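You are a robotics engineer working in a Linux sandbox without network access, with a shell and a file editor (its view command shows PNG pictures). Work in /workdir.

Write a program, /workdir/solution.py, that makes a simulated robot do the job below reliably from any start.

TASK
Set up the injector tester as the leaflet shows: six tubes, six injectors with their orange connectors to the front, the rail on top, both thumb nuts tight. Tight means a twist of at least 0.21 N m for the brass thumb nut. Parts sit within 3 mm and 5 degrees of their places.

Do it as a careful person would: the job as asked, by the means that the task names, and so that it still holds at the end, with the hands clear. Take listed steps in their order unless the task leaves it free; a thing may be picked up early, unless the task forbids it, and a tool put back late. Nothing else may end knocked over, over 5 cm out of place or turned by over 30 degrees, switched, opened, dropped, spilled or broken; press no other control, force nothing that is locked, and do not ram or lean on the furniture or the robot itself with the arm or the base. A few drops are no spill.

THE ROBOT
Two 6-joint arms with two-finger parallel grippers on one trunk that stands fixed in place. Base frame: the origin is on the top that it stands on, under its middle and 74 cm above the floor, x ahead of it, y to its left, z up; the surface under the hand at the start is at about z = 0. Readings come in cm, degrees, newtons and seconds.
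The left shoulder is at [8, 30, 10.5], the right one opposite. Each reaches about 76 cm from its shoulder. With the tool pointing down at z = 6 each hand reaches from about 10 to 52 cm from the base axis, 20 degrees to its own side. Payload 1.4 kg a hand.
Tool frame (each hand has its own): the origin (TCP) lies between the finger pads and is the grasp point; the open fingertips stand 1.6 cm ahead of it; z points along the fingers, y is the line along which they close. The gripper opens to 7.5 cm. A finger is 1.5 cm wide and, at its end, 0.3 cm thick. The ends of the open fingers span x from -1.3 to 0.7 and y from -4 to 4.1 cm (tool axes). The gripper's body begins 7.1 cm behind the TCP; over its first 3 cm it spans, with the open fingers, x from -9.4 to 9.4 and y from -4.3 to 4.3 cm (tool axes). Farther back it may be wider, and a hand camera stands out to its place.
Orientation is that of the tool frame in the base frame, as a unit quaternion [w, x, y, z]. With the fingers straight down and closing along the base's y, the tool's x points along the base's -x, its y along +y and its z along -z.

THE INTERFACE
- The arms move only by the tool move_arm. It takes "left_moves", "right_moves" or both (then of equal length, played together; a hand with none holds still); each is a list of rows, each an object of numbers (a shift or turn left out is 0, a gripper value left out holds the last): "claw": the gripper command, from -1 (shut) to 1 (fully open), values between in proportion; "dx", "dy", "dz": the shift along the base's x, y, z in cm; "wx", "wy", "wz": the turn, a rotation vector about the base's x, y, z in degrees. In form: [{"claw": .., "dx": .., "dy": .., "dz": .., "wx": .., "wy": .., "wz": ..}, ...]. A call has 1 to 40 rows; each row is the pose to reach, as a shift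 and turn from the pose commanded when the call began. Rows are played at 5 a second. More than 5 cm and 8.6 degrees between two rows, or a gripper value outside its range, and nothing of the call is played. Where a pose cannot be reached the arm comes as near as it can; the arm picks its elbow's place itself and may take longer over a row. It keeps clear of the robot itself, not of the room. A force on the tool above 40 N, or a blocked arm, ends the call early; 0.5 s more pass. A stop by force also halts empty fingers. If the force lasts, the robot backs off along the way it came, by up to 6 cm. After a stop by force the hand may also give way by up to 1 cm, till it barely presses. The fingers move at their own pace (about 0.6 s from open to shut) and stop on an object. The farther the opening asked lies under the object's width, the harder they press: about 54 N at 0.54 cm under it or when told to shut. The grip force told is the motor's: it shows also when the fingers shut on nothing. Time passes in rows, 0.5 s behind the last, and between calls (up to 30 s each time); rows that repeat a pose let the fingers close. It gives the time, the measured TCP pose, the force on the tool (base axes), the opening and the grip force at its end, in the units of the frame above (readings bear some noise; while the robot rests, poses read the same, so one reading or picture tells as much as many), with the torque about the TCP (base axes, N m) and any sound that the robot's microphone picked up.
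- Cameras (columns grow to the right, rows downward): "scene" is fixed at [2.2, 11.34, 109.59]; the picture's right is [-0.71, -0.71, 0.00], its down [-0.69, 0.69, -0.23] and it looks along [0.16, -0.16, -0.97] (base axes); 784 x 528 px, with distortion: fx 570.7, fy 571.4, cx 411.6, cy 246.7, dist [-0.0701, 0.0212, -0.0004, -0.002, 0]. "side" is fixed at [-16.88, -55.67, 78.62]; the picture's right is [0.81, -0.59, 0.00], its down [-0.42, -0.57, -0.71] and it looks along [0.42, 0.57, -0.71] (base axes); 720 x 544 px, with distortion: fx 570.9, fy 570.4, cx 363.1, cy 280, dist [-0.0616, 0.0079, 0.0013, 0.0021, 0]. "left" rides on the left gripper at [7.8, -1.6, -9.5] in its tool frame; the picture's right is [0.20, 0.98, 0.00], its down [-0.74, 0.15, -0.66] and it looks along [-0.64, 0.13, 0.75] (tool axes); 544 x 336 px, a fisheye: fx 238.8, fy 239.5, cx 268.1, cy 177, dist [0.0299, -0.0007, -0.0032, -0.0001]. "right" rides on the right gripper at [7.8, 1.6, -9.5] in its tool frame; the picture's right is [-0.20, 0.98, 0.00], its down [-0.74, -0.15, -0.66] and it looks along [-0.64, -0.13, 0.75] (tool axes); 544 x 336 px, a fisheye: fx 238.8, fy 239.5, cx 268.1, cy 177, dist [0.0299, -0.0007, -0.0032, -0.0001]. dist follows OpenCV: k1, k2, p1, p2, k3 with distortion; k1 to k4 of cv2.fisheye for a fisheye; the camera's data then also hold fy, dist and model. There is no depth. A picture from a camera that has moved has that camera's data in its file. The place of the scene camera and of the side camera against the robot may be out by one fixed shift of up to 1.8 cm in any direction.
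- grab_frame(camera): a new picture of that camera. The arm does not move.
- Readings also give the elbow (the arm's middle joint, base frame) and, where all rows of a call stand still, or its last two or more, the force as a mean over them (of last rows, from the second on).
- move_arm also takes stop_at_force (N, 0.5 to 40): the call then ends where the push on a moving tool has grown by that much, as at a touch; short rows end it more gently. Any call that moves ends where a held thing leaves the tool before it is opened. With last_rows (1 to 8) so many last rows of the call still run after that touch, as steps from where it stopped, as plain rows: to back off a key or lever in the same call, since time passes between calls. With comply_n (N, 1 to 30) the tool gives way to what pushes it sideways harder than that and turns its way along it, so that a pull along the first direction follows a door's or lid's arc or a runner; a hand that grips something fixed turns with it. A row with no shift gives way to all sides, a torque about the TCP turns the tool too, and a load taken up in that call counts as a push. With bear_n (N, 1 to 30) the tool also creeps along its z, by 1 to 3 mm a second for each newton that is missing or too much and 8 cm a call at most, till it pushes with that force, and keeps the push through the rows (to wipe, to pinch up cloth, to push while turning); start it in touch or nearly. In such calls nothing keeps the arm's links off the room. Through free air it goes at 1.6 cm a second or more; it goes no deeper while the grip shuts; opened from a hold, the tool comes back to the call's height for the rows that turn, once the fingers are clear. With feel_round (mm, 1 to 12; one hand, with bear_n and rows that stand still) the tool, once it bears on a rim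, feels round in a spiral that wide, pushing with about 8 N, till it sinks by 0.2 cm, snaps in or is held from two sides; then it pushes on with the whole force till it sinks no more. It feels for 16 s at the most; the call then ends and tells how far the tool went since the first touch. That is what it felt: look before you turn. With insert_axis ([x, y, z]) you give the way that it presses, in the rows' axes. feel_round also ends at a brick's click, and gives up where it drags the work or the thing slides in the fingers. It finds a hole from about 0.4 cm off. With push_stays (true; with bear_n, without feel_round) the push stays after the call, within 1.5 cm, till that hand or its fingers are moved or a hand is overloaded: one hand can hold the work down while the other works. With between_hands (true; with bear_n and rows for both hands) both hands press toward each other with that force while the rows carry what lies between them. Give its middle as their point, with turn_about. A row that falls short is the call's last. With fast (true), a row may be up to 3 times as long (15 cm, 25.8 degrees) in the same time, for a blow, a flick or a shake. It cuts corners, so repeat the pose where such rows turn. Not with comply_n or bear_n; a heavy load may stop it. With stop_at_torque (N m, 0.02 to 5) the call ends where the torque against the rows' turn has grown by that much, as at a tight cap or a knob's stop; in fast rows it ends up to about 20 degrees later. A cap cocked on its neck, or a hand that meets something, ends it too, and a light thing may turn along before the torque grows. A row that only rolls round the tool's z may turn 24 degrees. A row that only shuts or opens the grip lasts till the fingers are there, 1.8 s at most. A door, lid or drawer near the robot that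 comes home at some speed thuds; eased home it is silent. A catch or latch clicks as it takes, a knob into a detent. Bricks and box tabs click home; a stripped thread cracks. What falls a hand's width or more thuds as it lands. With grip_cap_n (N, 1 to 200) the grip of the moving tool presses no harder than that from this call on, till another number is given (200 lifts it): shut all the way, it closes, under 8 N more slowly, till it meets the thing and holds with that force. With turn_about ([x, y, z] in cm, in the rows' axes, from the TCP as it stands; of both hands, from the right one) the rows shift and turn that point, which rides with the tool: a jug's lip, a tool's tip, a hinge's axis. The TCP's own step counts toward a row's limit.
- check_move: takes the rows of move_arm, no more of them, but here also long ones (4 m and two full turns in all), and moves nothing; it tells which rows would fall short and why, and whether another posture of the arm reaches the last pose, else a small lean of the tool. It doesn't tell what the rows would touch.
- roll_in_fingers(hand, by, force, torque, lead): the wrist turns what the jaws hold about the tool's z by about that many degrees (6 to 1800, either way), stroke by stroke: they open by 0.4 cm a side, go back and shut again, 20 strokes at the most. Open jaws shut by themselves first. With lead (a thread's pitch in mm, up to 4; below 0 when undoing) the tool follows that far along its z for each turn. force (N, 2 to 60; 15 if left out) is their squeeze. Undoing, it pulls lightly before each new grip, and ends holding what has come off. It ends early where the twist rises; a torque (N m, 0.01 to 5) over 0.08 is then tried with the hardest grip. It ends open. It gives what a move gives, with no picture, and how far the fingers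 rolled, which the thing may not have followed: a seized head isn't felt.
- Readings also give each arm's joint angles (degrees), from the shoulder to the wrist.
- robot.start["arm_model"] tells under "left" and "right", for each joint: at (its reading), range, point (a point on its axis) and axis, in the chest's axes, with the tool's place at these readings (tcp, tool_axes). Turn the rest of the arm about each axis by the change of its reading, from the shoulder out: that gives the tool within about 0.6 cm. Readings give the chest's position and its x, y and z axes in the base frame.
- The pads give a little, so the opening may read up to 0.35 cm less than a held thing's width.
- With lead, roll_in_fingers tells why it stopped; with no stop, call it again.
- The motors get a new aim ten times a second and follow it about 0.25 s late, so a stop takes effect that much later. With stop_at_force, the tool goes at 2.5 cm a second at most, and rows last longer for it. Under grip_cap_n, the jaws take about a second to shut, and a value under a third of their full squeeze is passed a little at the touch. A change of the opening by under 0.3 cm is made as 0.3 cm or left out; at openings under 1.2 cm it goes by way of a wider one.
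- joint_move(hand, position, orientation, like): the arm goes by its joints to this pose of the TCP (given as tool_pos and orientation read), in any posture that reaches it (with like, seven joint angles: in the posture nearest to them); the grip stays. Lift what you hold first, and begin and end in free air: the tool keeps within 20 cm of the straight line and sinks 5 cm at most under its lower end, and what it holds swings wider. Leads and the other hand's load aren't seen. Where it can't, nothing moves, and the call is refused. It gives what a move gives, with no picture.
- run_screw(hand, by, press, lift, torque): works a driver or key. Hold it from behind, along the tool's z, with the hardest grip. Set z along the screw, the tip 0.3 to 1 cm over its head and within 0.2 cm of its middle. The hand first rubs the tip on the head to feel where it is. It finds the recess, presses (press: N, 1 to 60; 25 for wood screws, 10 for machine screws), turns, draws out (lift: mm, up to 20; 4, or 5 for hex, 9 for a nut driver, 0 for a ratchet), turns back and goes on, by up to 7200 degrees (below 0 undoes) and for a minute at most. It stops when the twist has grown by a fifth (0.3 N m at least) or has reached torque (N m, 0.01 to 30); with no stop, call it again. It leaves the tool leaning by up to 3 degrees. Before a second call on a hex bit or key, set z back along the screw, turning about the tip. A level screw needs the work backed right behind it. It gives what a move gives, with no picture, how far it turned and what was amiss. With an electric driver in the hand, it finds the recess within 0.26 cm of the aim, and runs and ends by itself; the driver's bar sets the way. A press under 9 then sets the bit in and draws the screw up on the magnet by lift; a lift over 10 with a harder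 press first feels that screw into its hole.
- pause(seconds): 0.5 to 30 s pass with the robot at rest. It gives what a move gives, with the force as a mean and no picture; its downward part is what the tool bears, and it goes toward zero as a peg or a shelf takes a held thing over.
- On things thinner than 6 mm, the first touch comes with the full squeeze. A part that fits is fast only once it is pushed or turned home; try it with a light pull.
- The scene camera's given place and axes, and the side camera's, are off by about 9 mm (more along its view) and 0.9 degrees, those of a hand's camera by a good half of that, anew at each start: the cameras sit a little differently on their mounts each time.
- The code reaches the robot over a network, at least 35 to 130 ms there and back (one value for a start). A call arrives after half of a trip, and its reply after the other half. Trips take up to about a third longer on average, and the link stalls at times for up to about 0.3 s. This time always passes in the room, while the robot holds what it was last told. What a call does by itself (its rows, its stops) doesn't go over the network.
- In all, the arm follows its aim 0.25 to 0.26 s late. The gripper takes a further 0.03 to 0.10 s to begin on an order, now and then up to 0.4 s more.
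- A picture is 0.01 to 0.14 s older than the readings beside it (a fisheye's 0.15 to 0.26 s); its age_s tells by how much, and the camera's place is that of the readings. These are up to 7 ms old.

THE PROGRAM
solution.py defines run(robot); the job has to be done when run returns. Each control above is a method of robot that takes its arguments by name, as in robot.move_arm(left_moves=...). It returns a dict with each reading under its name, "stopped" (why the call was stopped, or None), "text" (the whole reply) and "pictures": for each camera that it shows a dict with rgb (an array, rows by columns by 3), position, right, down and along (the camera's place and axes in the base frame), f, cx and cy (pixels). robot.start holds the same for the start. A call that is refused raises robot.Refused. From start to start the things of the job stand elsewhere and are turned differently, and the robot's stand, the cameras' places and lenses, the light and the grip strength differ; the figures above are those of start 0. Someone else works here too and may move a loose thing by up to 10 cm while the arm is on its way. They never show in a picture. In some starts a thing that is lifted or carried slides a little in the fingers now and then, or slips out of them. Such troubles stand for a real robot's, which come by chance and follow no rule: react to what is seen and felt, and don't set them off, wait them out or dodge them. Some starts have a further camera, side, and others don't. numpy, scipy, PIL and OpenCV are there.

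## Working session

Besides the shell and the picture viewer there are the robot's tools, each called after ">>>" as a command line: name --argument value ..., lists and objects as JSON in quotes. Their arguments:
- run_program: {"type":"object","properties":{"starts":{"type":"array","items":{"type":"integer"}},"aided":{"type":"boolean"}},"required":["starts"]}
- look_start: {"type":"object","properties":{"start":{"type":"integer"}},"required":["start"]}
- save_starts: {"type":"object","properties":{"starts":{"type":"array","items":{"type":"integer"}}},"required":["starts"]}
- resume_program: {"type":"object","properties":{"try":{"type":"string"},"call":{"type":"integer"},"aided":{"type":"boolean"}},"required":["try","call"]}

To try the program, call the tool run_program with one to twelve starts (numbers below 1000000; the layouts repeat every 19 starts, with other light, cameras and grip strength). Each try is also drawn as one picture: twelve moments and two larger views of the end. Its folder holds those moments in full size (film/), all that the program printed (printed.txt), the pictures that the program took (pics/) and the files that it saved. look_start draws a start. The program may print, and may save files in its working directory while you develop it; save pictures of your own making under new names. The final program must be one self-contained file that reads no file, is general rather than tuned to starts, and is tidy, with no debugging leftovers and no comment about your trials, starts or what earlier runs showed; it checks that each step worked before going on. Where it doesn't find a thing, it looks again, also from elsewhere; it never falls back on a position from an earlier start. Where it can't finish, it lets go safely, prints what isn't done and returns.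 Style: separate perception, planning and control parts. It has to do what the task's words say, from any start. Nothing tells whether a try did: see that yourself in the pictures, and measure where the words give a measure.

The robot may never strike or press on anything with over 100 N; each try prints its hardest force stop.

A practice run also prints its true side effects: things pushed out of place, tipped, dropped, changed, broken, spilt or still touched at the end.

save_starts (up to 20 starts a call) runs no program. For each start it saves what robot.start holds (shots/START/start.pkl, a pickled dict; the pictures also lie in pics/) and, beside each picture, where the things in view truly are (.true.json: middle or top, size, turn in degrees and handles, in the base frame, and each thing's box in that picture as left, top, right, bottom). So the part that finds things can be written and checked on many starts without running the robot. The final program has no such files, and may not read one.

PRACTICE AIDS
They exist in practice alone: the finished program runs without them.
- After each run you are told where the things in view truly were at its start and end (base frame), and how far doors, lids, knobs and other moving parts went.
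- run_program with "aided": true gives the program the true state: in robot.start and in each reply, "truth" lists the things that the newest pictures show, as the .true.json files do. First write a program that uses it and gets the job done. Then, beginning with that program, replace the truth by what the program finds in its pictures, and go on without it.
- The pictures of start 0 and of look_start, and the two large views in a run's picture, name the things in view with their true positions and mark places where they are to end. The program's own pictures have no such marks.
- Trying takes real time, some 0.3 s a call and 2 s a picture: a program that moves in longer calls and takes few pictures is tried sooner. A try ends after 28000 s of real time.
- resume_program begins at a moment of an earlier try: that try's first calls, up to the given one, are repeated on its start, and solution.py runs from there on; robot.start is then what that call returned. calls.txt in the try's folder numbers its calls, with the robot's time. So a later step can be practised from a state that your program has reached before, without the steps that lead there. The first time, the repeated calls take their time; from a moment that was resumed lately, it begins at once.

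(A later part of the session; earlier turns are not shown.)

```bash
cd /workdir; ls runs | tail -20; ls runs/028_start225 runs/028_start225/pics | head -80
```

```text
027_start104
027_start105
027_start106
027_start107
027_start108
027_start109
027_start112
027_start113
028_start209
028_start210
028_start211
028_start212
028_start213
028_start214
028_start218
028_start223
028_start224
028_start225
028_start226
028_start227
runs/028_start225:
calls.txt
film
film.png
pics
printed.txt
solution.py

runs/028_start225/pics:
000_left.json
000_left.png
000_right.json
000_right.png
000_scene.json
000_scene.png
000_side.json
000_side.png
001_left.json
001_left.png
005_right.json
005_right.png
009_scene.json
009_scene.png
014_scene.json
014_scene.png
015_left.json
015_left.png
018_scene.json
018_scene.png
019_left.json
019_left.png
027_scene.json
027_scene.png
028_right.json
028_right.png
031_scene.json
031_scene.png
032_right.json
032_right.png
036_left.json
036_left.png
038_right.json
038_right.png
041_scene.json
041_scene.png
046_scene.json
046_scene.png
047_left.json
047_left.png
050_scene.json
050_scene.png
051_left.json
051_left.png
058_scene.json
058_scene.png
059_right.json
059_right.png
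061_scene.json
061_scene.png
062_right.json
062_right.png
066_left.json
066_left.png
068_right.json
068_right.png
070_scene.json
070_scene.png
074_scene.json
074_scene.png
075_left.json
075_left.png
077_scene.json
077_scene.png
078_left.json
078_left.png
085_scene.json
085_scene.png
086_right.json
086_right.png
088_scene.json
```

View /workdir/runs/028_start225/pics/000_scene.png

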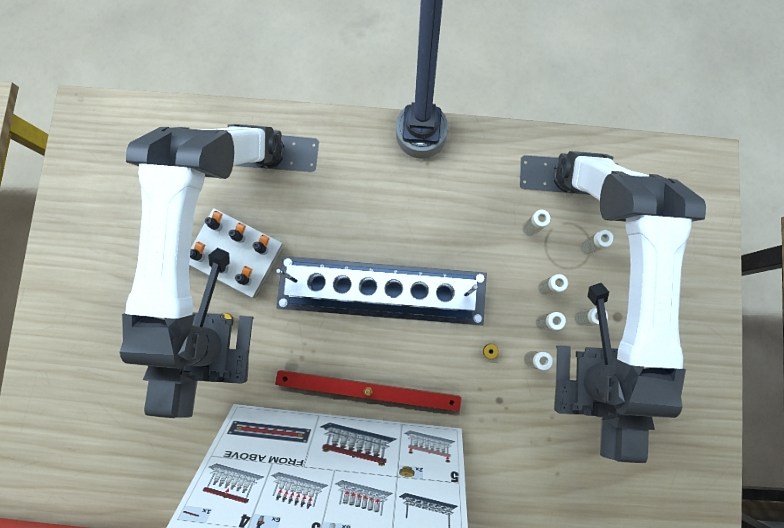

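```bash
cd /workdir/dev; cat src/30_picture.py; wc -l src/*.py
```

```text
# ======================================================================================
# Perception: pictures
# ======================================================================================

WOOD = np.array([0.72, 0.61, 0.47], np.float32)


def ramp(value, zero, one):
    return np.clip((value - zero) / (one - zero), 0, 1)


def likeness(colours, paint):
    """How much colours (balanced on the bench's wood) look like a paint, from 0 to 1."""
    r, g, b = colours[..., 0], colours[..., 1], colours[..., 2]
    light = (r + g + b) / 3
    warm = (r - b) / (r + b + 0.04)
    ruddy = (r - g) / (r + g + 0.04)
    if paint == "black":
        return ramp(light, 0.45, 0.27) * ramp(warm, 0.42, 0.25)
    if paint == "slate":
        return ramp(warm, 0.16, 0.05)
    if paint == "blue":
        return ramp(warm, -0.07, -0.2)
    if paint == "green":
        return ramp(ruddy, -0.02, -0.12) * ramp(g - b, 0, 0.05)
    if paint == "steel":
        return ramp(np.abs(warm - 0.03), 0.15, 0.08) * ramp(light, 0.22, 0.35)
    if paint == "white":
        return ramp(np.abs(warm - 0.02), 0.16, 0.08) * ramp(light, 0.35, 0.55)
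    if paint == "glass":
        return ramp(warm, 0.195, 0.14) * ramp(light, 0.2, 0.3)
    if paint == "red":
        return ramp(ruddy, 0.2, 0.42)
    if paint == "orange":
        return ramp(ruddy, 0.13, 0.22) * ramp(ruddy, 0.58, 0.46) * ramp(warm, 0.3, 0.48)
    if paint == "orange or hidden":
        return np.maximum(likeness(colours, "orange"), 0.6 * likeness(colours, "black"))
    if paint == "brass":
        return ramp((g - b) / (g + b + 0.04), 0.2, 0.38) * ramp(ruddy, 0.36, 0.26)
    raise ValueError(paint)


class Picture:
    """One camera picture with its lens model."""

    def __init__(self, data):
        axes = np.array([data["right"], data["down"], data["along"]], float).T
        self.pose = make_pose(data["position"], Rotation.from_matrix(axes).as_matrix())
        self.focal = np.array([data["f"], data.get("fy", data["f"])], float)
        self.middle = np.array([data["cx"], data["cy"]], float)
        self.dist = np.array(data.get("dist", np.zeros(5)), float)
        self.fisheye = data.get("model") == "fisheye"
        self.raw = cv2.GaussianBlur(np.asarray(data["rgb"], np.float32) / 255, (0, 0), 0.6)
        self.colours = self.raw
        self.open = np.ones(self.raw.shape[:2], np.uint8)

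    def project(self, points):
        """Pixels of points that are given in the camera's frame."""
        k = self.dist
        if self.fisheye:
            r = np.hypot(points[..., 0], points[..., 1]) + 1e-9
            t = np.arctan2(r, points[..., 2])
            s = np.minimum(t * t, 2.0)
            flat = points[..., :2] * (t * (1 + s * (k[0] + s * (k[1] + s * (k[2] + s * k[3])))) / r)[..., None]
        else:
            depth = np.maximum(points[..., 2], 1e-3)
            x, y = points[..., 0] / depth, points[..., 1] / depth
            s = x * x + y * y
            scale = 1 + s * (k[0] + s * (k[1] + s * k[4]))
            flat = np.stack([x * scale + 2 * k[2] * x * y + k[3] * (s + 2 * x * x),
                             y * scale + k[2] * (s + 2 * y * y) + 2 * k[3] * x * y], -1)
        return flat * self.focal + self.middle

    def pixels(self, points):
        """Pixels of points that are given in the base frame."""
        return self.project(transform(inverse(self.pose), points))

    def shows(self, pixels, border=4):
        rows, columns = self.raw.shape[:2]
        inside = np.all((pixels > border) & (pixels < np.array([columns, rows]) - 1 - border), -1)
        if self.fisheye:
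            inside &= np.linalg.norm(pixels - [columns / 2, rows / 2], axis=-1) < columns / 2 - 6 - border
        cells = np.clip(pixels, 0, [columns - 1, rows - 1]).astype(int)
        return inside & (self.open[cells[..., 1], cells[..., 0]] > 0)

    def cover(self, balls):
        """Leave out the part of the picture that some balls (x, y, z, radius) hide."""
        for ball, local in zip(balls, transform(inverse(self.pose), balls[:, :3])):
            if local[2] > max(ball[3], 0.4 * np.hypot(local[0], local[1])):
                radius = ball[3] * self.focal[0] / (np.linalg.norm(local) if self.fisheye else local[2])
                cv2.circle(self.open, self.project(local).astype(int).tolist(), int(radius), 0, -1)

    def sample(self, pixels, image=None):
        """Colours at a two-dimensional array of pixels."""
        pixels = pixels.astype(np.float32)
        return cv2.remap(self.colours if image is None else image, pixels[..., 0], pixels[..., 1],
                         cv2.INTER_LINEAR, borderMode=cv2.BORDER_REPLICATE)

    def balance(self, middle_y, fallback=None):
        """Scale the colours so that the bench has the colour WOOD. Returns the gains."""
        x, y = np.meshgrid(np.arange(8, 58, 1.0), middle_y + np.arange(-48, 48, 1.0))
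        pixels = self.pixels(np.stack([x, y, 0 * x], -1))
        seen = self.sample(pixels, self.raw)[self.shows(pixels)]
        r, g, b = seen.T
        wood = seen[(r > 1.15 * b) & (r < 2.1 * b) & (r < 1.4 * g) & (g > 1.08 * b) & (g > 0.27)]
        gains = WOOD / np.median(wood, 0) if len(wood) > 150 else fallback
        if gains is not None:
            self.colours = self.raw * np.float32(gains)
        return gains


   100 src/00_head.py
    71 src/10_kin.py
   169 src/20_solid.py
    45 src/25_models.py
    38 src/26_things.py
   111 src/30_picture.py
   162 src/40_fit.py
   108 src/50_calib.py
   171 src/55_survey.py
   146 src/57_bench.py
   156 src/60_space.py
   164 src/62_grasp.py
   167 src/64_plan.py
   175 src/70_arm.py
   211 src/75_eyes.py
   142 src/78_scout.py
   186 src/80_carry.py
   143 src/85_nuts.py
    45 src/87_square.py
   215 src/90_job.py
  2725 total
```

```bash
cd /workdir/dev; cat src/40_fit.py; cat src/55_survey.py
```

```text
# ======================================================================================
# Perception: fitting shapes to their outlines in a picture
# ======================================================================================

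# The bench's ledge is red and the leaflet white too, so against these any edge counts a little.
ALSO_BEHIND = {"white": "glass", "red": "red"}


def dip(inner, middle, outer):
    """By what share the middle colours are darker than those on both sides."""
    inner, middle, outer = inner.sum(-1), middle.sum(-1), outer.sum(-1)
    return np.maximum(0, 1 - middle / ((inner + outer) / 2 - np.abs(inner - outer) / 4 + 0.02))


class Outline:
    """The visible outline of some bodies in a picture, and how it moves with a frame that carries them."""

    def __init__(self, picture, bodies, screens, frame):
        eye = picture.pose[:3, 3]
        chunks, paints, owners = [np.zeros((0, 9))], [], []
        for index, body in enumerate(bodies):
            local_eye = transform(inverse(body.pose), eye)
            for piece in body.shape:
                if piece.paint is None:
                    continue
                points, tangents, outward = piece.outline(local_eye)
                keep = np.ones(len(points), bool)
                before = points + (0.06 if isinstance(piece, Solid) else 1.0) * unit(local_eye - points)
                beyond = local_eye + 3 * (points + 0.05 * outward - local_eye)
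                for solid in body.solids:
                    if solid is not piece and solid.paint != "glass" and keep.any():
                        tested = beyond if solid.paint == piece.paint else before
                        keep[keep] = ~solid.hides(local_eye, tested[keep], -0.01)
                turn = body.pose[:3, :3].T
                chunks.append(np.c_[transform(body.pose, points), tangents @ turn, outward @ turn][keep])
                paints += [piece.paint] * keep.sum()
                owners += [index] * keep.sum()
        table, paints, owners = np.vstack(chunks), np.array(paints, str), np.array(owners, int)
        keep = picture.shows(picture.pixels(table[:, :3]))
        for index, body in enumerate(list(bodies) + list(screens)):
            tested = keep & (owners != index)
            keep[tested] = ~body.hides(eye, table[tested, :3] + 0.3 * unit(eye - table[tested, :3]))
        self.share = keep.sum() / max(1, len(keep))
        points, tangents, outward = table[keep, :3], table[keep, 3:6], table[keep, 6:]
        self.picture, self.paints, self.points = picture, paints[keep], points
        self.pixels = picture.pixels(points)
        slopes = np.stack([picture.pixels(points + 1e-3 * axis) - self.pixels for axis in np.eye(3)], -1) / 1e-3
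        normals = unit(np.einsum("nij,nj->ni", slopes, tangents))[:, ::-1] * [1, -1]
        self.normals = normals * np.sign(np.einsum("ni,nij,nj->n", normals, slopes, outward))[:, None]
        slopes = slopes @ frame[:3, :3]
        levers = transform(inverse(frame), points)
        self.motion = np.concatenate([slopes, np.cross(levers[:, None, :], slopes)], -1)

    def __len__(self):
        return len(self.pixels)

    def _contrast(self, inner, middle, outer):
        """How well the colours across the outline (a row for each point) suit its paints."""
        change = np.linalg.norm(inner - outer, axis=-1)
        score = ramp(change, 0.02, 0.2)
        for paint in set(self.paints):
            rows = self.paints == paint
            if paint == "any":
                score[rows] *= 0.5
            elif paint == "glass":
                score[rows] = 0.5 * ramp(change[rows], 0.015, 0.1)
            elif paint == "line":
                score[rows] = 0.6 * ramp(dip(inner[rows], middle[rows], outer[rows]), 0.01, 0.15)
            elif paint == "shade":
                score[rows] = ramp(inner[rows].sum(-1) / (outer[rows].sum(-1) + 0.02), 0.95, 0.6)
            else:
                least = 0.3 * likeness(inner[rows], ALSO_BEHIND[paint]) if paint in ALSO_BEHIND else 0
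                score[rows] = np.sqrt(score[rows]) * np.maximum(
                    likeness(inner[rows], paint) - likeness(outer[rows], paint), least)
        return score

    def scores(self, twists, depth):
        """Mean contrast of the outline when the frame moves by each of the twists."""
        pixels = self.pixels[:, None] + (self.motion @ twists.T).transpose(0, 2, 1)
        across = depth * self.normals[:, None]
        return self._contrast(*[self.picture.sample(pixels + k * across) for k in (-1, 0, 1)]).mean(0)

    def edges(self, reach):
        """For each point: how many pixels outward the edge lies, and how clear it is."""
        steps = np.arange(-reach - 2.5, reach + 2.6, 0.5)
        lines = self.pixels[:, None] + steps[:, None] * self.normals[:, None]
        along = self.normals[:, None, ::-1] * [1, -1]
        colours = sum(self.picture.sample(lines + k * along) for k in (-1, 0, 1)) / 3
        slope = np.where((self.paints == "line")[:, None], dip(colours[:, 1:-7], colours[:, 4:-4], colours[:, 7:-1]),
                         np.linalg.norm(colours[:, 5:-3] - colours[:, 3:-5], axis=-1))
        before, peak, after = slope[:, :-2], slope[:, 1:-1], slope[:, 2:]
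        clear = self._contrast(colours[:, 1:-9], colours[:, 5:-5], colours[:, 9:-1])
        clear *= (peak >= before) & (peak > after)
        steps = steps[5:-5]
        best = np.arange(len(self)), np.argmax(clear * np.sqrt(peak) * np.exp(-(steps / reach) ** 2), 1)
        fine = 0.25 * (after[best] - before[best]) / (2 * peak[best] - before[best] - after[best] + 1e-9)
        return steps[best[1]] + np.clip(fine, -0.5, 0.5), clear[best]

    def search(self, cov, rounds=4, count=700):
        """The twist within cov that lays the outline best on the picture."""
        random = np.random.default_rng(0)
        mean, root, precision = np.zeros(6), 1.3 * np.linalg.cholesky(cov), np.linalg.inv(cov)
        for _ in range(rounds):
            twists = mean + random.normal(size=(count, 6)) @ root.T
            twists[0] = mean
            blur = np.median(np.linalg.norm(self.motion @ root, axis=(1, 2)))
            scores = self.scores(twists, np.clip(0.3 * blur, 2, 5))
            scores *= np.exp(-0.01 * np.sum(twists @ precision * twists, 1))
            best = twists[np.argsort(-scores)[:count // 25]]
            mean = best[0]
            root = np.linalg.cholesky(np.cov(best.T) + 0.03 * root @ root.T)
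        return mean


class Match:
    """The result of a fit: the frame's pose and what the picture told about it.

    count points of the outline, a share of all, lie open to the camera; quality is how many of these lie on edges.
    """

    def __init__(self, pose, precision, information, quality, outline):
        self.pose, self.information, self.quality = pose, information, quality
        self.cov = np.linalg.inv(precision + information)
        self.count, self.share = len(outline), outline.share


def best_match(matches):
    return max(matches, key=lambda match: match.quality)


EDGE_NOISE = 1.5


def fit_outline(picture, bodies, screens, frame, cov):
    """Move a frame, and the bodies with it, within cov until their outlines lie on the picture's edges."""
    precision = np.linalg.inv(cov)
    twist = np.zeros(6)

    def outline_at(twist):
        moved = frame @ from_twist(twist)
        carry = moved @ inverse(frame)
        return Outline(picture, [Body(b.shape, carry @ b.pose) for b in bodies], screens, moved)

    outline = outline_at(twist)
    if len(outline) >= 8:
        twist = outline.search(cov)
    for reach in (5, 3, 2):
        outline = outline_at(twist)
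        if len(outline) < 8:
            return Match(frame, precision, np.zeros((6, 6)), 0.0, outline)
        offsets, clear = outline.edges(reach)
        rates = np.einsum("ni,nij->nj", outline.normals, outline.motion)
        step = np.zeros(6)
        for width in reach * np.array([0.8, 0.5, 0.35, 0.35]):
            weights = clear / (1 + ((offsets - rates @ step) / width) ** 2) / EDGE_NOISE**2
            information = rates.T * weights @ rates
            step = np.linalg.solve(information + precision, rates.T @ (weights * offsets) - precision @ twist)
        twist = twist_between(np.eye(4), from_twist(twist) @ from_twist(step))
    quality = np.mean((np.abs(offsets - rates @ step) < 1.2) & (clear > 0.15))
    return Match(frame @ from_twist(twist), precision, information, quality, outline)


# ======================================================================================
# Perception: searching the whole bench
# ======================================================================================

def patch(xs, ys, z):
    return np.array([[x, y, z] for x in xs for y in ys], float)


def circle(radius, z, count=8):
    return np.array([rot_z(2 * np.pi * k / count) @ [radius, 0, z] for k in range(count)])


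def on_axis(*heights):
    return np.outer(heights, UP)


def turns(rest, step_deg, first_deg=-180, last_deg=179):
    return [make_pose(rotation=rot_z(DEG * yaw)) @ rest for yaw in range(first_deg, last_deg + 1, step_deg)]


def tilted(shape, step_deg, tilts_deg=(90,), rolls_deg=(0,), floors=(0,)):
    """Poses of a shape that is rolled about its axis, tilted, set on a floor and turned every way."""
    poses = [make_pose(rotation=rot_y(tilt * DEG) @ rot_z(roll * DEG)) for tilt in tilts_deg for roll in rolls_deg]
    return [turned for pose, floor in itertools.product(poses, floors)
            for turned in turns(shifted(pose, (floor - Body(shape, pose).bottom) * UP), step_deg)]


STANDING, FALLEN, FACE_DOWN, PROPPED = range(4)
RARITY = (0.0, 0.02, 0.04, 0.08)


class Kind:
    """A kind of thing: its shape, spots of known paint on it, and the poses in which it rests, by how upset it is.

    Around the first group of spots, at the distance halo, that paint should not show.
    Of a thing that lies face down, only the back spots show.
    """

    def __init__(self, name, number, shape, spots, halo, standing, fallen=(), propped=(), face_down=(), back_spots=()):
        self.name, self.number, self.shape, self.spots, self.halo = name, number, shape, spots, halo
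        self.rests, self.back_spots = (standing, fallen, face_down, propped), back_spots
        self.middle = spots[0][1].mean(0)
        self.core = np.vstack([self.middle, *[points for _, points in spots[1:]]])
        self.size = np.ptp(surface_points(shape), axis=0).max()

    def upset(self, pose):
        """How upset a thing is at a pose."""
        return next((level for level in range(PROPPED)
                     if any(abs(tilt_of(pose) - tilt_of(rest)) < 0.07 for rest in self.rests[level])), PROPPED)


UPRIGHT = np.eye(4)
FLOORS = (0.0, 2.2)
STANDS = Kind("stand", 1, STAND, [("slate", patch(np.linspace(-4.3, 4.3, 4), np.linspace(-18.8, 18.8, 10), 1)),
                                  ("black", patch([-4.3, 4.3], np.linspace(-17, 17, 10), 1))], 2.0,
              turns(UPRIGHT, 3, -45, 45))
LEAFLETS = Kind("leaflet", 1, LEAFLET, [("white", np.vstack([patch([0.57 * z], np.linspace(-20.3, 20.3, 8), z)
                                                             for z in (1, 9, 17, 25)]))], 2.2,
                turns(UPRIGHT, 3, -30, 30))
HOLDERS = Kind("holder", 1, HOLDER, [("white", patch([-5.2, 0, 5.2], np.linspace(-6.9, 6.9, 7), 2))], 3.0,
               turns(UPRIGHT, 6, -90, 89))
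TUBES = Kind("tube", 6, TUBE, [("white", np.vstack([circle(1.1, 9.8), circle(1.1, 8.8)])),
                               ("glass", on_axis(1, 2.5, 4, 5.5, 7))], 1.3,
             [UPRIGHT], tilted(TUBE, 10), tilted(TUBE, 15, (20, 38, 56, 74, 106, 124, 142)))
ON_CONNECTOR = patch([-1.5, -2.0], [-0.3, 0.3], 4.4)
INJECTORS = Kind("injector", 6, INJECTOR, [("orange", ON_CONNECTOR), ("black", on_axis(5, 5.8, 6.4))], 1.4,
                 turns(make_pose(0.6 * UP), 12),
                 tilted(INJECTOR, 12, [90], (83, -83), FLOORS) + tilted(INJECTOR, 12, [65], [180], FLOORS),
                 tilted(INJECTOR, 24, (20, 45, 70, 90, 115), range(0, 360, 60), FLOORS),
                 tilted(INJECTOR, 12, (98, 112, 121), [180]),
                 [("black", on_axis(3.7, 4.6, 5.5, 6.5)), ("steel", on_axis(1.2, 2.4)),
                  ("orange or hidden", ON_CONNECTOR)])
RAILS = Kind("rail", 1, RAIL, [("red", patch([-0.6, 0.6], np.linspace(-16.2, 16.2, 12), 1.5))], 2.2,
             turns(UPRIGHT, 3, -90, 89), tilted(RAIL, 3))
NUTS = Kind("thumb nut", 2, NUT, [("brass", circle(0.9, 1.4))], 1.3,
            [UPRIGHT], tilted(NUT, 360, [180]) + tilted(NUT, 30, (60.4, 90)))


class TopView:
    """A picture redrawn as seen from straight above, in layers that are true to scale at their heights."""

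    CELL = 0.35
    UNSEEN = 0.45

    def __init__(self, picture, low, high):
        self.picture, self.layers = picture, {}
        self.places = np.stack(np.meshgrid(*map(np.arange, low, high, [self.CELL] * 2), indexing="ij"), -1)

    def layer(self, height, paint):
        if height not in self.layers:
            pixels = self.picture.pixels(np.dstack([self.places, np.full(self.places.shape[:2], height)]))
            self.layers[height] = self.picture.shows(pixels, 0), self.picture.sample(pixels)
        if (height, paint) not in self.layers:
            shown, colours = self.layers[height]
            self.layers[height, paint] = np.where(shown, likeness(colours, paint), self.UNSEEN).astype(np.float32)
        return self.layers[height, paint]

    def mean_at(self, points, paint):
        """For each cell, how much the points, counted from there, look like the paint."""
        size = self.places.shape[1::-1]
        shifts = [np.float32([[1, 0, -round(y / self.CELL)], [0, 1, -round(x / self.CELL)]]) for x, y, _ in points]
        return sum(cv2.warpAffine(self.layer(round(point[2]), paint), shift, size, flags=cv2.INTER_NEAREST)
                   for point, shift in zip(points, shifts)) / len(points)

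    def score(self, kind, pose, upset):
        """For each cell, how much a thing at the pose, counted from there, suits the picture."""
        spots = kind.back_spots if upset == FACE_DOWN else kind.spots
        groups = [(paint, transform(pose, points)) for paint, points in spots]
        paint, points = groups[0]
        halo = (points[:, None] + circle(kind.halo, 0, 12)).reshape(-1, 3)
        hull = cv2.convexHull(points[:, :2].astype(np.float32))
        halo = halo[[cv2.pointPolygonTest(hull, tuple(p[:2]), True) < -0.9 * kind.halo for p in halo]]
        halo = halo[np.linspace(0, len(halo) - 1, min(len(halo), 10 + len(points) // 2)).astype(int)]
        return np.prod([self.mean_at(p, c) ** (1 if p is points else 0.5) for c, p in groups]
                       + [1 - self.mean_at(halo, paint)], axis=0)

    def guesses(self, kind, upset, least=0.3):
        """For each place that looks like a thing of the kind, its likely poses there and how upset they are."""
        rests = [(shifted(rest, -transform(rest, kind.middle) * [1, 1, 0]), level)
                 for level in range(upset + 1) for rest in kind.rests[level]]
        scores = np.array([self.score(kind, *rest) for rest in rests])
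        best = scores.max(0)
        for _ in range(2 * kind.number + 2):
            cell = np.unravel_index(best.argmax(), best.shape)
            if best[cell] < least:
                return
            near = np.linalg.norm(self.places - self.places[cell], axis=-1) < 2 * kind.halo
            best[np.linalg.norm(self.places - self.places[cell], axis=-1) < (2.6 if kind.number > 1 else 8)] = 0
            local = scores[:, near]
            yield [(shifted(rests[k][0], [*self.places[near][local[k].argmax()], 0]), rests[k][1])
                   for k in np.argsort(-local.max(1)) if local[k].max() > 0.6 * local.max()]


def on_bench(pose, shift, turn_deg, rise=0.1, tilt_deg=0.3):
    """Covariance, in its own axes, of the pose of a thing that rests on the bench."""
    back = block_diag(pose[:3, :3].T, pose[:3, :3].T)
    return back @ spread(np.array([shift, shift, rise]), np.array([tilt_deg, tilt_deg, turn_deg])) @ back.T


def fit_body(picture, shape, pose, cov, screens=()):
    return fit_outline(picture, [Body(shape, pose)], screens, pose, cov)


def fit_guess(picture, kind, guess, upset, screens, rise):
    """Fit a guessed pose. A loose thing is then moved along the line of sight until it rests where the guess did."""
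    pivot = adjoint(make_pose(kind.middle * UP))
    cov = on_bench(guess, 0.35, 60 / kind.size, rise, (0.3, 0.3, 5, 10)[upset])
    match = fit_body(picture, kind.shape, guess, pivot @ cov @ pivot.T, screens)
    if kind is not STANDS:
        ray = match.pose[:3, 3] - picture.pose[:3, 3]
        drop = Body(kind.shape, guess).bottom - Body(kind.shape, match.pose).bottom
        match.pose = shifted(match.pose, ray * drop / ray[2])
    match.quality -= RARITY[upset]
    return match


def find(view, kind, screens, upset=STANDING, rise=0.1, is_possible=lambda *guess: True):
    """Matches for the things of a kind that a top view shows, in poses that are no more upset than given."""
    most = (4, 10, 14, 12) if view.picture.fisheye else (1, 4, 0, 0)
    for guesses in view.guesses(kind, upset):
        tried = []
        for pose, level in guesses:
            apart = [np.linalg.norm(twist_between(pose, other) * [0.3, 0.3, 0.3, 1, 1, 1])
                     for other, its_level in tried if its_level == level]
            if len(apart) < most[level] and min(apart, default=1) > 0.55 and is_possible(kind, pose, level):
                tried.append((pose, level))
        fits = [(fit_guess(view.picture, kind, pose, level, screens, rise), level) for pose, level in tried]
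        if matches := [match for match, level in fits if is_possible(kind, match.pose, level)]:
            yield best_match(matches)
```

```bash
cd /workdir/dev; cat src/75_eyes.py; cat src/25_models.py; cat t_stand.py
```

```text
# ======================================================================================
# Control: taking pictures and keeping the bench up to date
# ======================================================================================

BENCH_AREA = (2, -82), (72, 86)


class Sight:
    """A hand's picture, the grippers and loads that may stand in its way, and the tool's pose with its covariance."""

    def __init__(self, picture, screens, tool, cov):
        self.picture, self.screens, self.tool, self.cov = picture, screens, tool, cov

    def doubt(self, pose):
        """Covariance that the camera's uncertain place adds to what the picture tells about a pose."""
        carry = adjoint(inverse(pose) @ self.tool)
        return carry @ self.cov @ carry.T


class Eyes:
    """Takes the pictures and hands them to perception."""

    def __init__(self, rig, bench):
        self.rig, self.bench = rig, bench
        self.scene_in_stand = None
        self.lenses = {}

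    def hide_arms(self, picture, arms):
        """Leave out what some arms hide. Returns their grippers and loads."""
        screens = []
        for arm in arms:
            picture.cover(np.vstack(arm_balls(arm.hand, arm.joints, arm.tool)[:2]) * [1, 1, 1, 1.2])
            screens += arm.bodies(arm.tool)
        return screens

    def scene(self):
        """A top view of the whole bench, and what stands in its way."""
        pose = None if self.scene_in_stand is None else self.bench.stand.pose @ self.scene_in_stand
        picture = self.rig.picture("scene", pose)
        screens = self.hide_arms(picture, self.rig.arms.values())
        return TopView(picture, *BENCH_AREA), screens

    def find_stand(self, arm=None):
        """Find the stand in the scene picture, or in that of an arm, and start the calibration from there."""
        view, screens = self.scene()
        scene_pose = view.picture.pose
        if arm:
            view = TopView(self.rig.picture(arm.hand, arm.tool @ arm.mount), *BENCH_AREA)
        match = max(find(view, STANDS, screens, rise=1.0), key=lambda m: m.quality * m.count, default=None)
        if match is None or match.quality < 0.5:
            return False
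        self.rig.calibration.restart(match.pose)
        self.scene_in_stand = inverse(match.pose) @ scene_pose
        return True

    def survey(self, upset, kinds=KINDS):
        """Bring the loose things up to date from the scene picture."""
        view, screens = self.scene()
        self.bench.take_in(view, screens, kinds, upset, 0.3)
        note('survey', [(t.kind.name[:3], t.trust, *pz(t.pose)[[0, 1, 4]].round().astype(int).tolist()) for t in self.bench.things])  #D
        overlay('survey', view.picture, self.bench.obstacles(), screens, 1.5)  #D

    def find_mount(self, arm):
        """Find how the camera sits on the hand from the outline of the fingers."""
        design = camera_mount(arm.hand)
        picture = self.rig.picture(arm.hand)
        picture.pose = design
        match = fit_outline(picture, arm.bodies(np.eye(4)), [], design, spread(np.array([0.3, 0.3, 0.55]), 0.35))
        arm.mount = design @ inverse(match.pose) @ design
        note('mount', match.quality, tw(design, arm.mount))  #D
        return match.quality > 0.7

    def look(self, arm, strained=False):
        """Take a hand's picture, and trim the tool's pose where it shows the stand.

        The calibration learns from it too, unless the arm is strained by a touch or by the rail's weight.
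        """
        arm.trim = np.eye(4)
        calibration, tool = self.rig.calibration, arm.tool
        strained = strained or (arm.load is not None and arm.load.kind is RAILS)
        picture = self.rig.picture(arm.hand, tool @ arm.mount)
        others = self.hide_arms(picture, [self.rig.other(arm)])
        landmarks, keys = self.bench.landmarks()
        screens = others + arm.bodies(tool) + self.bench.bodies(*keys)
        cov = calibration.uncertainty(arm.hand, arm.joints) + strained * spread(0.12, 0.4)
        for scale in (1, 4):
            match = fit_outline(picture, landmarks, screens, tool, scale * cov)
            if match.count < 80:
                break
            note('look', arm.hand, match.count, match.quality, tw(tool, tool @ inverse(match.pose) @ tool))  #D
            if match.quality > 0.5:
                in_stand = inverse(calibration.stand) @ tool @ inverse(match.pose) @ tool
                if not strained:
                    calibration.add(arm.hand, arm.joints, in_stand, match.information)
                arm.trim = inverse(arm.tool) @ calibration.stand @ in_stand
                cov = match.cov
                break
        picture.pose = arm.tool @ arm.mount
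        return Sight(picture, others + arm.bodies(arm.tool), arm.tool, cov)

    def preview(self, arm, tool):
        """A stand-in for the picture that a hand would take at a tool pose."""
        if arm.hand not in self.lenses:
            self.lenses[arm.hand] = self.rig.picture(arm.hand)
        picture = self.lenses[arm.hand]
        picture.pose, picture.open[:] = tool @ arm.mount, 1
        self.hide_arms(picture, [self.rig.other(arm)])
        return picture

    def look_around(self, sight, point, kinds, reach=15):
        """Bring the things near a point up to date from a hand's picture."""
        self.bench.take_in(TopView(sight.picture, point[:2] - reach, point[:2] + reach), sight.screens, kinds, PROPPED)
        note('around', point, [(t.kind.name[:3], t.trust, *pz(t.pose).round(1).tolist()) for t in self.bench.things if t.kind in kinds])  #D
        overlay('around', sight.picture, self.bench.obstacles(), sight.screens)  #D

    def locate(self, sight, body, cov, *without):
        """Fit one body in a sight; without names it among the bench's things."""
        return fit_body(sight.picture, body.shape, body.pose, cov + sight.doubt(body.pose),
                        sight.screens + self.bench.obstacles(*without))

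    def see_again(self, sight, thing, shift, lenience=0.0):
        """Look for a loose thing within about shift of its pose, and bring that up to date if it is there."""
        kind, upright = thing.kind, tilt_of(thing.pose) < 0.1
        expected = Body(thing.shape, make_pose(thing.position, rot_z(yaw_of(thing.pose))) if upright else thing.pose)
        turn = 120 * shift / kind.size
        spin = 0.01 if kind in (TUBES, NUTS) else turn
        yaw = spin if abs(thing.pose[2, 2]) > 0.99 else turn
        covs = [on_bench(expected.pose, scale * shift, scale * yaw, 0.1 + 0.1 * scale * shift) for scale in (0.6, 1.6)]
        match = best_match(self.locate(sight, expected, cov, thing) for cov in covs)
        if kind.rests[PROPPED] and not upright:
            free = self.locate(sight, expected, spread(shift, 0.7 * np.array([turn, turn, spin])), thing)
            match = free if free.quality > match.quality + 0.04 else match
        note('  see', thing.kind.name, thing.trust, match.quality, match.count, match.share, tw(thing.pose, match.pose))  #D
        if is_seen(kind, match, lenience):
            thing.pose = match.pose
        return match

    def examine(self, sights, thing):
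        """Find the way of resting that suits all of some near sights of a thing best. Returns whether it is there."""
        kind, middle, poses = thing.kind, thing.middle, []
        for sight in sights:
            view = TopView(sight.picture, middle[:2] - kind.size - 3, middle[:2] + kind.size + 3)
            poses += [match.pose for match in self.bench.matches(view, sight.screens, kind, PROPPED, near=middle)]
            poses.append(self.see_again(sight, thing, 0.7).pose)
            if kind is TUBES:
                thing.pose = thing.pose @ END_FOR_END
                poses.append(self.see_again(sight, thing, 0.7).pose)
        fits = [[self.locate(sight, Body(kind.shape, pose), on_bench(pose, 0.15, 3, 0.07, 0.5), thing)
                 for sight in sights] for pose in poses]
        merits = [np.mean([match.quality for match in matches]) - RARITY[kind.upset(pose)]
                  for pose, matches in zip(poses, fits)]
        thing.pose, matches = poses[np.argmax(merits)], fits[np.argmax(merits)]
        note('examine', kind.name, np.array(merits), [round(tilt_of(p) / DEG) for p in poses], pz(thing.pose), tr(kind.name, thing.surface.mean(0)))  #D
        return any(is_seen(kind, match) for match in matches) and all(
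            match.quality > 0.45 or match.share < 0.5 for match in matches)

    def measure_load(self, arm, sight):
        """Find how the part sits in the fingers, where it may have slid. Returns whether it was seen there."""
        load, tool = arm.load, arm.tool
        load.pose = between_pads(load.pose)
        gripper, part = arm.bodies(tool)
        spin = np.r_[0, 0, 0, load.pose[:3, 2]] * (DEG if load.kind in (INJECTORS, RAILS) else 0)
        best, seen = None, False
        for shift, pitch, turn, least in ((0.08, 0.7, 2, 0.3), (0.35, 4, 5, 0.42), (0.7, 12, 12, 0.5)):
            cov = spread(np.array([shift, 0.03, shift]), np.array([load.grip.rock, pitch, load.grip.rock]))
            match = fit_outline(sight.picture, [part], [gripper] + self.bench.obstacles(), tool,
                                cov + np.outer(spin, spin) * turn**2)
            note('  load', shift, match.quality, match.count, tw(tool, match.pose))  #D
            if best is None or match.quality > best.quality + 0.04:
                best, seen = match, match.quality > least
            elif best.quality > 0.7:
                break
        if seen:
            load.pose, load.cov = inverse(tool) @ best.pose @ load.pose, best.cov
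        overlay('load', sight.picture, [*arm.bodies(tool), *self.bench.obstacles()])  #D
        return seen

    def watch_load(self, arm, sight):
        """After measure_load, correct the part's pose by where the other hand's camera sees it."""
        view = self.look(self.rig.other(arm))
        in_hand = 4 * arm.load.cov + spread(0.06, 0.3)
        both = sight.cov + in_hand + view.doubt(arm.tool)
        screens = [body for body in view.screens if body.shape is not arm.load.shape] + self.bench.obstacles()
        match = best_match(fit_outline(view.picture, arm.bodies(arm.tool)[1:], screens, arm.tool, scale * both)
                           for scale in (0.3, 1, 3))
        note('watch', match.quality, match.count, tw(arm.tool, match.pose))  #D
        if match.quality > 0.66:
            pull = np.linalg.solve(both, twist_between(arm.tool, match.pose))
            arm.trim = arm.trim @ from_twist(sight.cov @ pull)
            arm.load.pose = from_twist(in_hand @ pull) @ arm.load.pose
        overlay('watch', view.picture, [*arm.bodies(arm.tool), *self.bench.obstacles()])  #D

    def check_part(self, sight, kind, slot, spin_deg, least=0.55):
        """Look for a part at its seat. Returns the match, and whether it shows the part in place."""
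        expected = self.bench.part(kind, slot)
        turn = 4 if kind is INJECTORS else 0.01
        tilt = min(0.7, 7 / kind.size)
        snug = spread(0.07, np.array([tilt, 0.7, turn]))
        doubts = [(expected, spread(np.array([0.2, 0.2, 0.6]), np.array([4 * tilt, 3, 3 * turn])))]
        if kind is TUBES:
            doubts.append((Body(TUBE, expected.pose @ END_FOR_END), snug))
        match = self.locate(sight, expected, snug, (kind, slot))
        other = best_match(self.locate(sight, body, cov, (kind, slot)) for body, cov in doubts)
        if other.quality > match.quality + 0.08:
            match = other
        miss = twist_between(expected.pose, match.pose)
        note('check', kind.name, slot, match.quality, match.count, match.share, 'LOOSE' if match is other else '', tw(expected.pose, match.pose), tr(kind.name, transform(match.pose, kind.middle)))  #D
        return match, bool(match.quality > least and match.share > 0.3 and abs(miss[5]) < spin_deg * DEG
                           and np.linalg.norm(miss[:3]) < 0.27 and np.linalg.norm(miss[3:5]) < 3.5 * DEG)


FINGER_SECTIONS = np.array([
    [[-0.52, 0.01, 1.58], [0.59, 0.01, 1.59], [0.63, 0.28, 1.60], [-0.45, 0.28, 1.60]],
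    [[-2.44, 0.05, -0.63], [0.71, 0.04, -0.83], [0.67, 0.75, -1.17], [-2.80, 0.71, -1.00]],
    [[-6.53, 0.35, -5.17], [0.55, 0.33, -5.25], [0.65, 2.53, -5.38], [-6.50, 2.54, -5.20]]])


@functools.lru_cache(maxsize=None)
def gripper_shape(hand, width):
    """The fingers at an opening, their slide and the gripper's body, in the tool frame."""
    side, half, shape = SIDE[hand], width / 2, []
    for way, root in ((side, -6.87), (-side, -6.15)):
        sections = np.array([*FINGER_SECTIONS, FINGER_SECTIONS[2] * [1, 1, 0] + [0, 0, root]])
        sections = (sections + [0, half, 0]) * [1, way, 1]
        shape += [Solid(a, b, "black", 0.2) for a, b in zip(sections, sections[1:])]
        shape.append(Solid(*[rectangle(-9.5, -6.5, way * (half + 0.3), way * (half + 2.55), z) for z in (-5.25, root)]))
    slide = [rectangle(-1, 0.75, side * (half - 3.54), side * (half + 1), z) for z in (-6.39, -7.2)]
    housing = [rectangle(-9.4, 0.75, -max(half + 2, 4.6), max(half + 2, 4.6), z) for z in (-6.8, -11)]
    return (*shape, Solid(*slide, "black"), Solid(*housing))


def row_of_balls(start, end, radius, count):
    return np.c_[np.linspace(start, end, count), np.full(count, radius)]


HAND_BALLS = {hand: np.vstack([row_of_balls([-4.4, 0, -11], [-4.4, 0, -19], 3.8, 4),
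                               row_of_balls([0, 0, -14.5], [7, -1.5 * SIDE[hand], -13], 1.8, 4),
                               [8.5, -1.75 * SIDE[hand], -10.6, 2.3]]) for hand in HANDS}
# The mast and the arms' feet, with the room that the robot keeps round them.
TRUNK_BALLS = np.vstack([[0, 0, 2, 8], row_of_balls([0, 0, 7], [-12, 0, 50], 4, 12),
                         *[row_of_balls([5, y - 8, 3], [5, y + 8, 3], 6.3, 5) for y in (30, -30)],
                         *[row_of_balls([6, y, 3], [6, y, 8], 7, 2) for y in (30, -30)]])


def arm_balls(hand, joints, tool):
    """Balls (x, y, z, radius) that cover an arm: its foot and upper arm, what lies beyond, and its wide middle."""
    (base, shoulder, elbow, knuckle, wrist, _), axes, _ = arm_chain(hand, joints)
    motor = wrist + 6.5 * SIDE[hand] * axes[4]
    on_hand = HAND_BALLS[hand]
    return (np.vstack([row_of_balls(base * [1, 1, 0], base, 4.5, 4), row_of_balls(shoulder, elbow, 4.2, 9)]),
            np.vstack([row_of_balls((elbow + knuckle) / 2, knuckle, 4.0, 4), row_of_balls(knuckle, motor, 4.3, 3),
                       np.c_[transform(tool, on_hand[:, :3]), on_hand[:, 3]]]),
            np.vstack([row_of_balls((shoulder + elbow) / 2, elbow, 5.5, 4), [*elbow, 7.5],
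                       row_of_balls(elbow, knuckle, np.linspace(6.5, 4.8, 7), 7)]))


from util import *
o={}
for s in range(19):
    d=pickle.load(open(f'shots/{s}/start.pkl','rb'));p=Picture(d['pictures']['scene']);g=p.balance(0);t=time.time();m=find_stand(p)
    print(s,g.round(2),m and (m.pose[:3,3].round(1),round(yaw_of(m.pose)/DEG),float(round(m.quality,2))),round(time.time()-t,1))
    o[s]=m and m.pose
pickle.dump(o,open('dev/stands.pkl','wb'))
```

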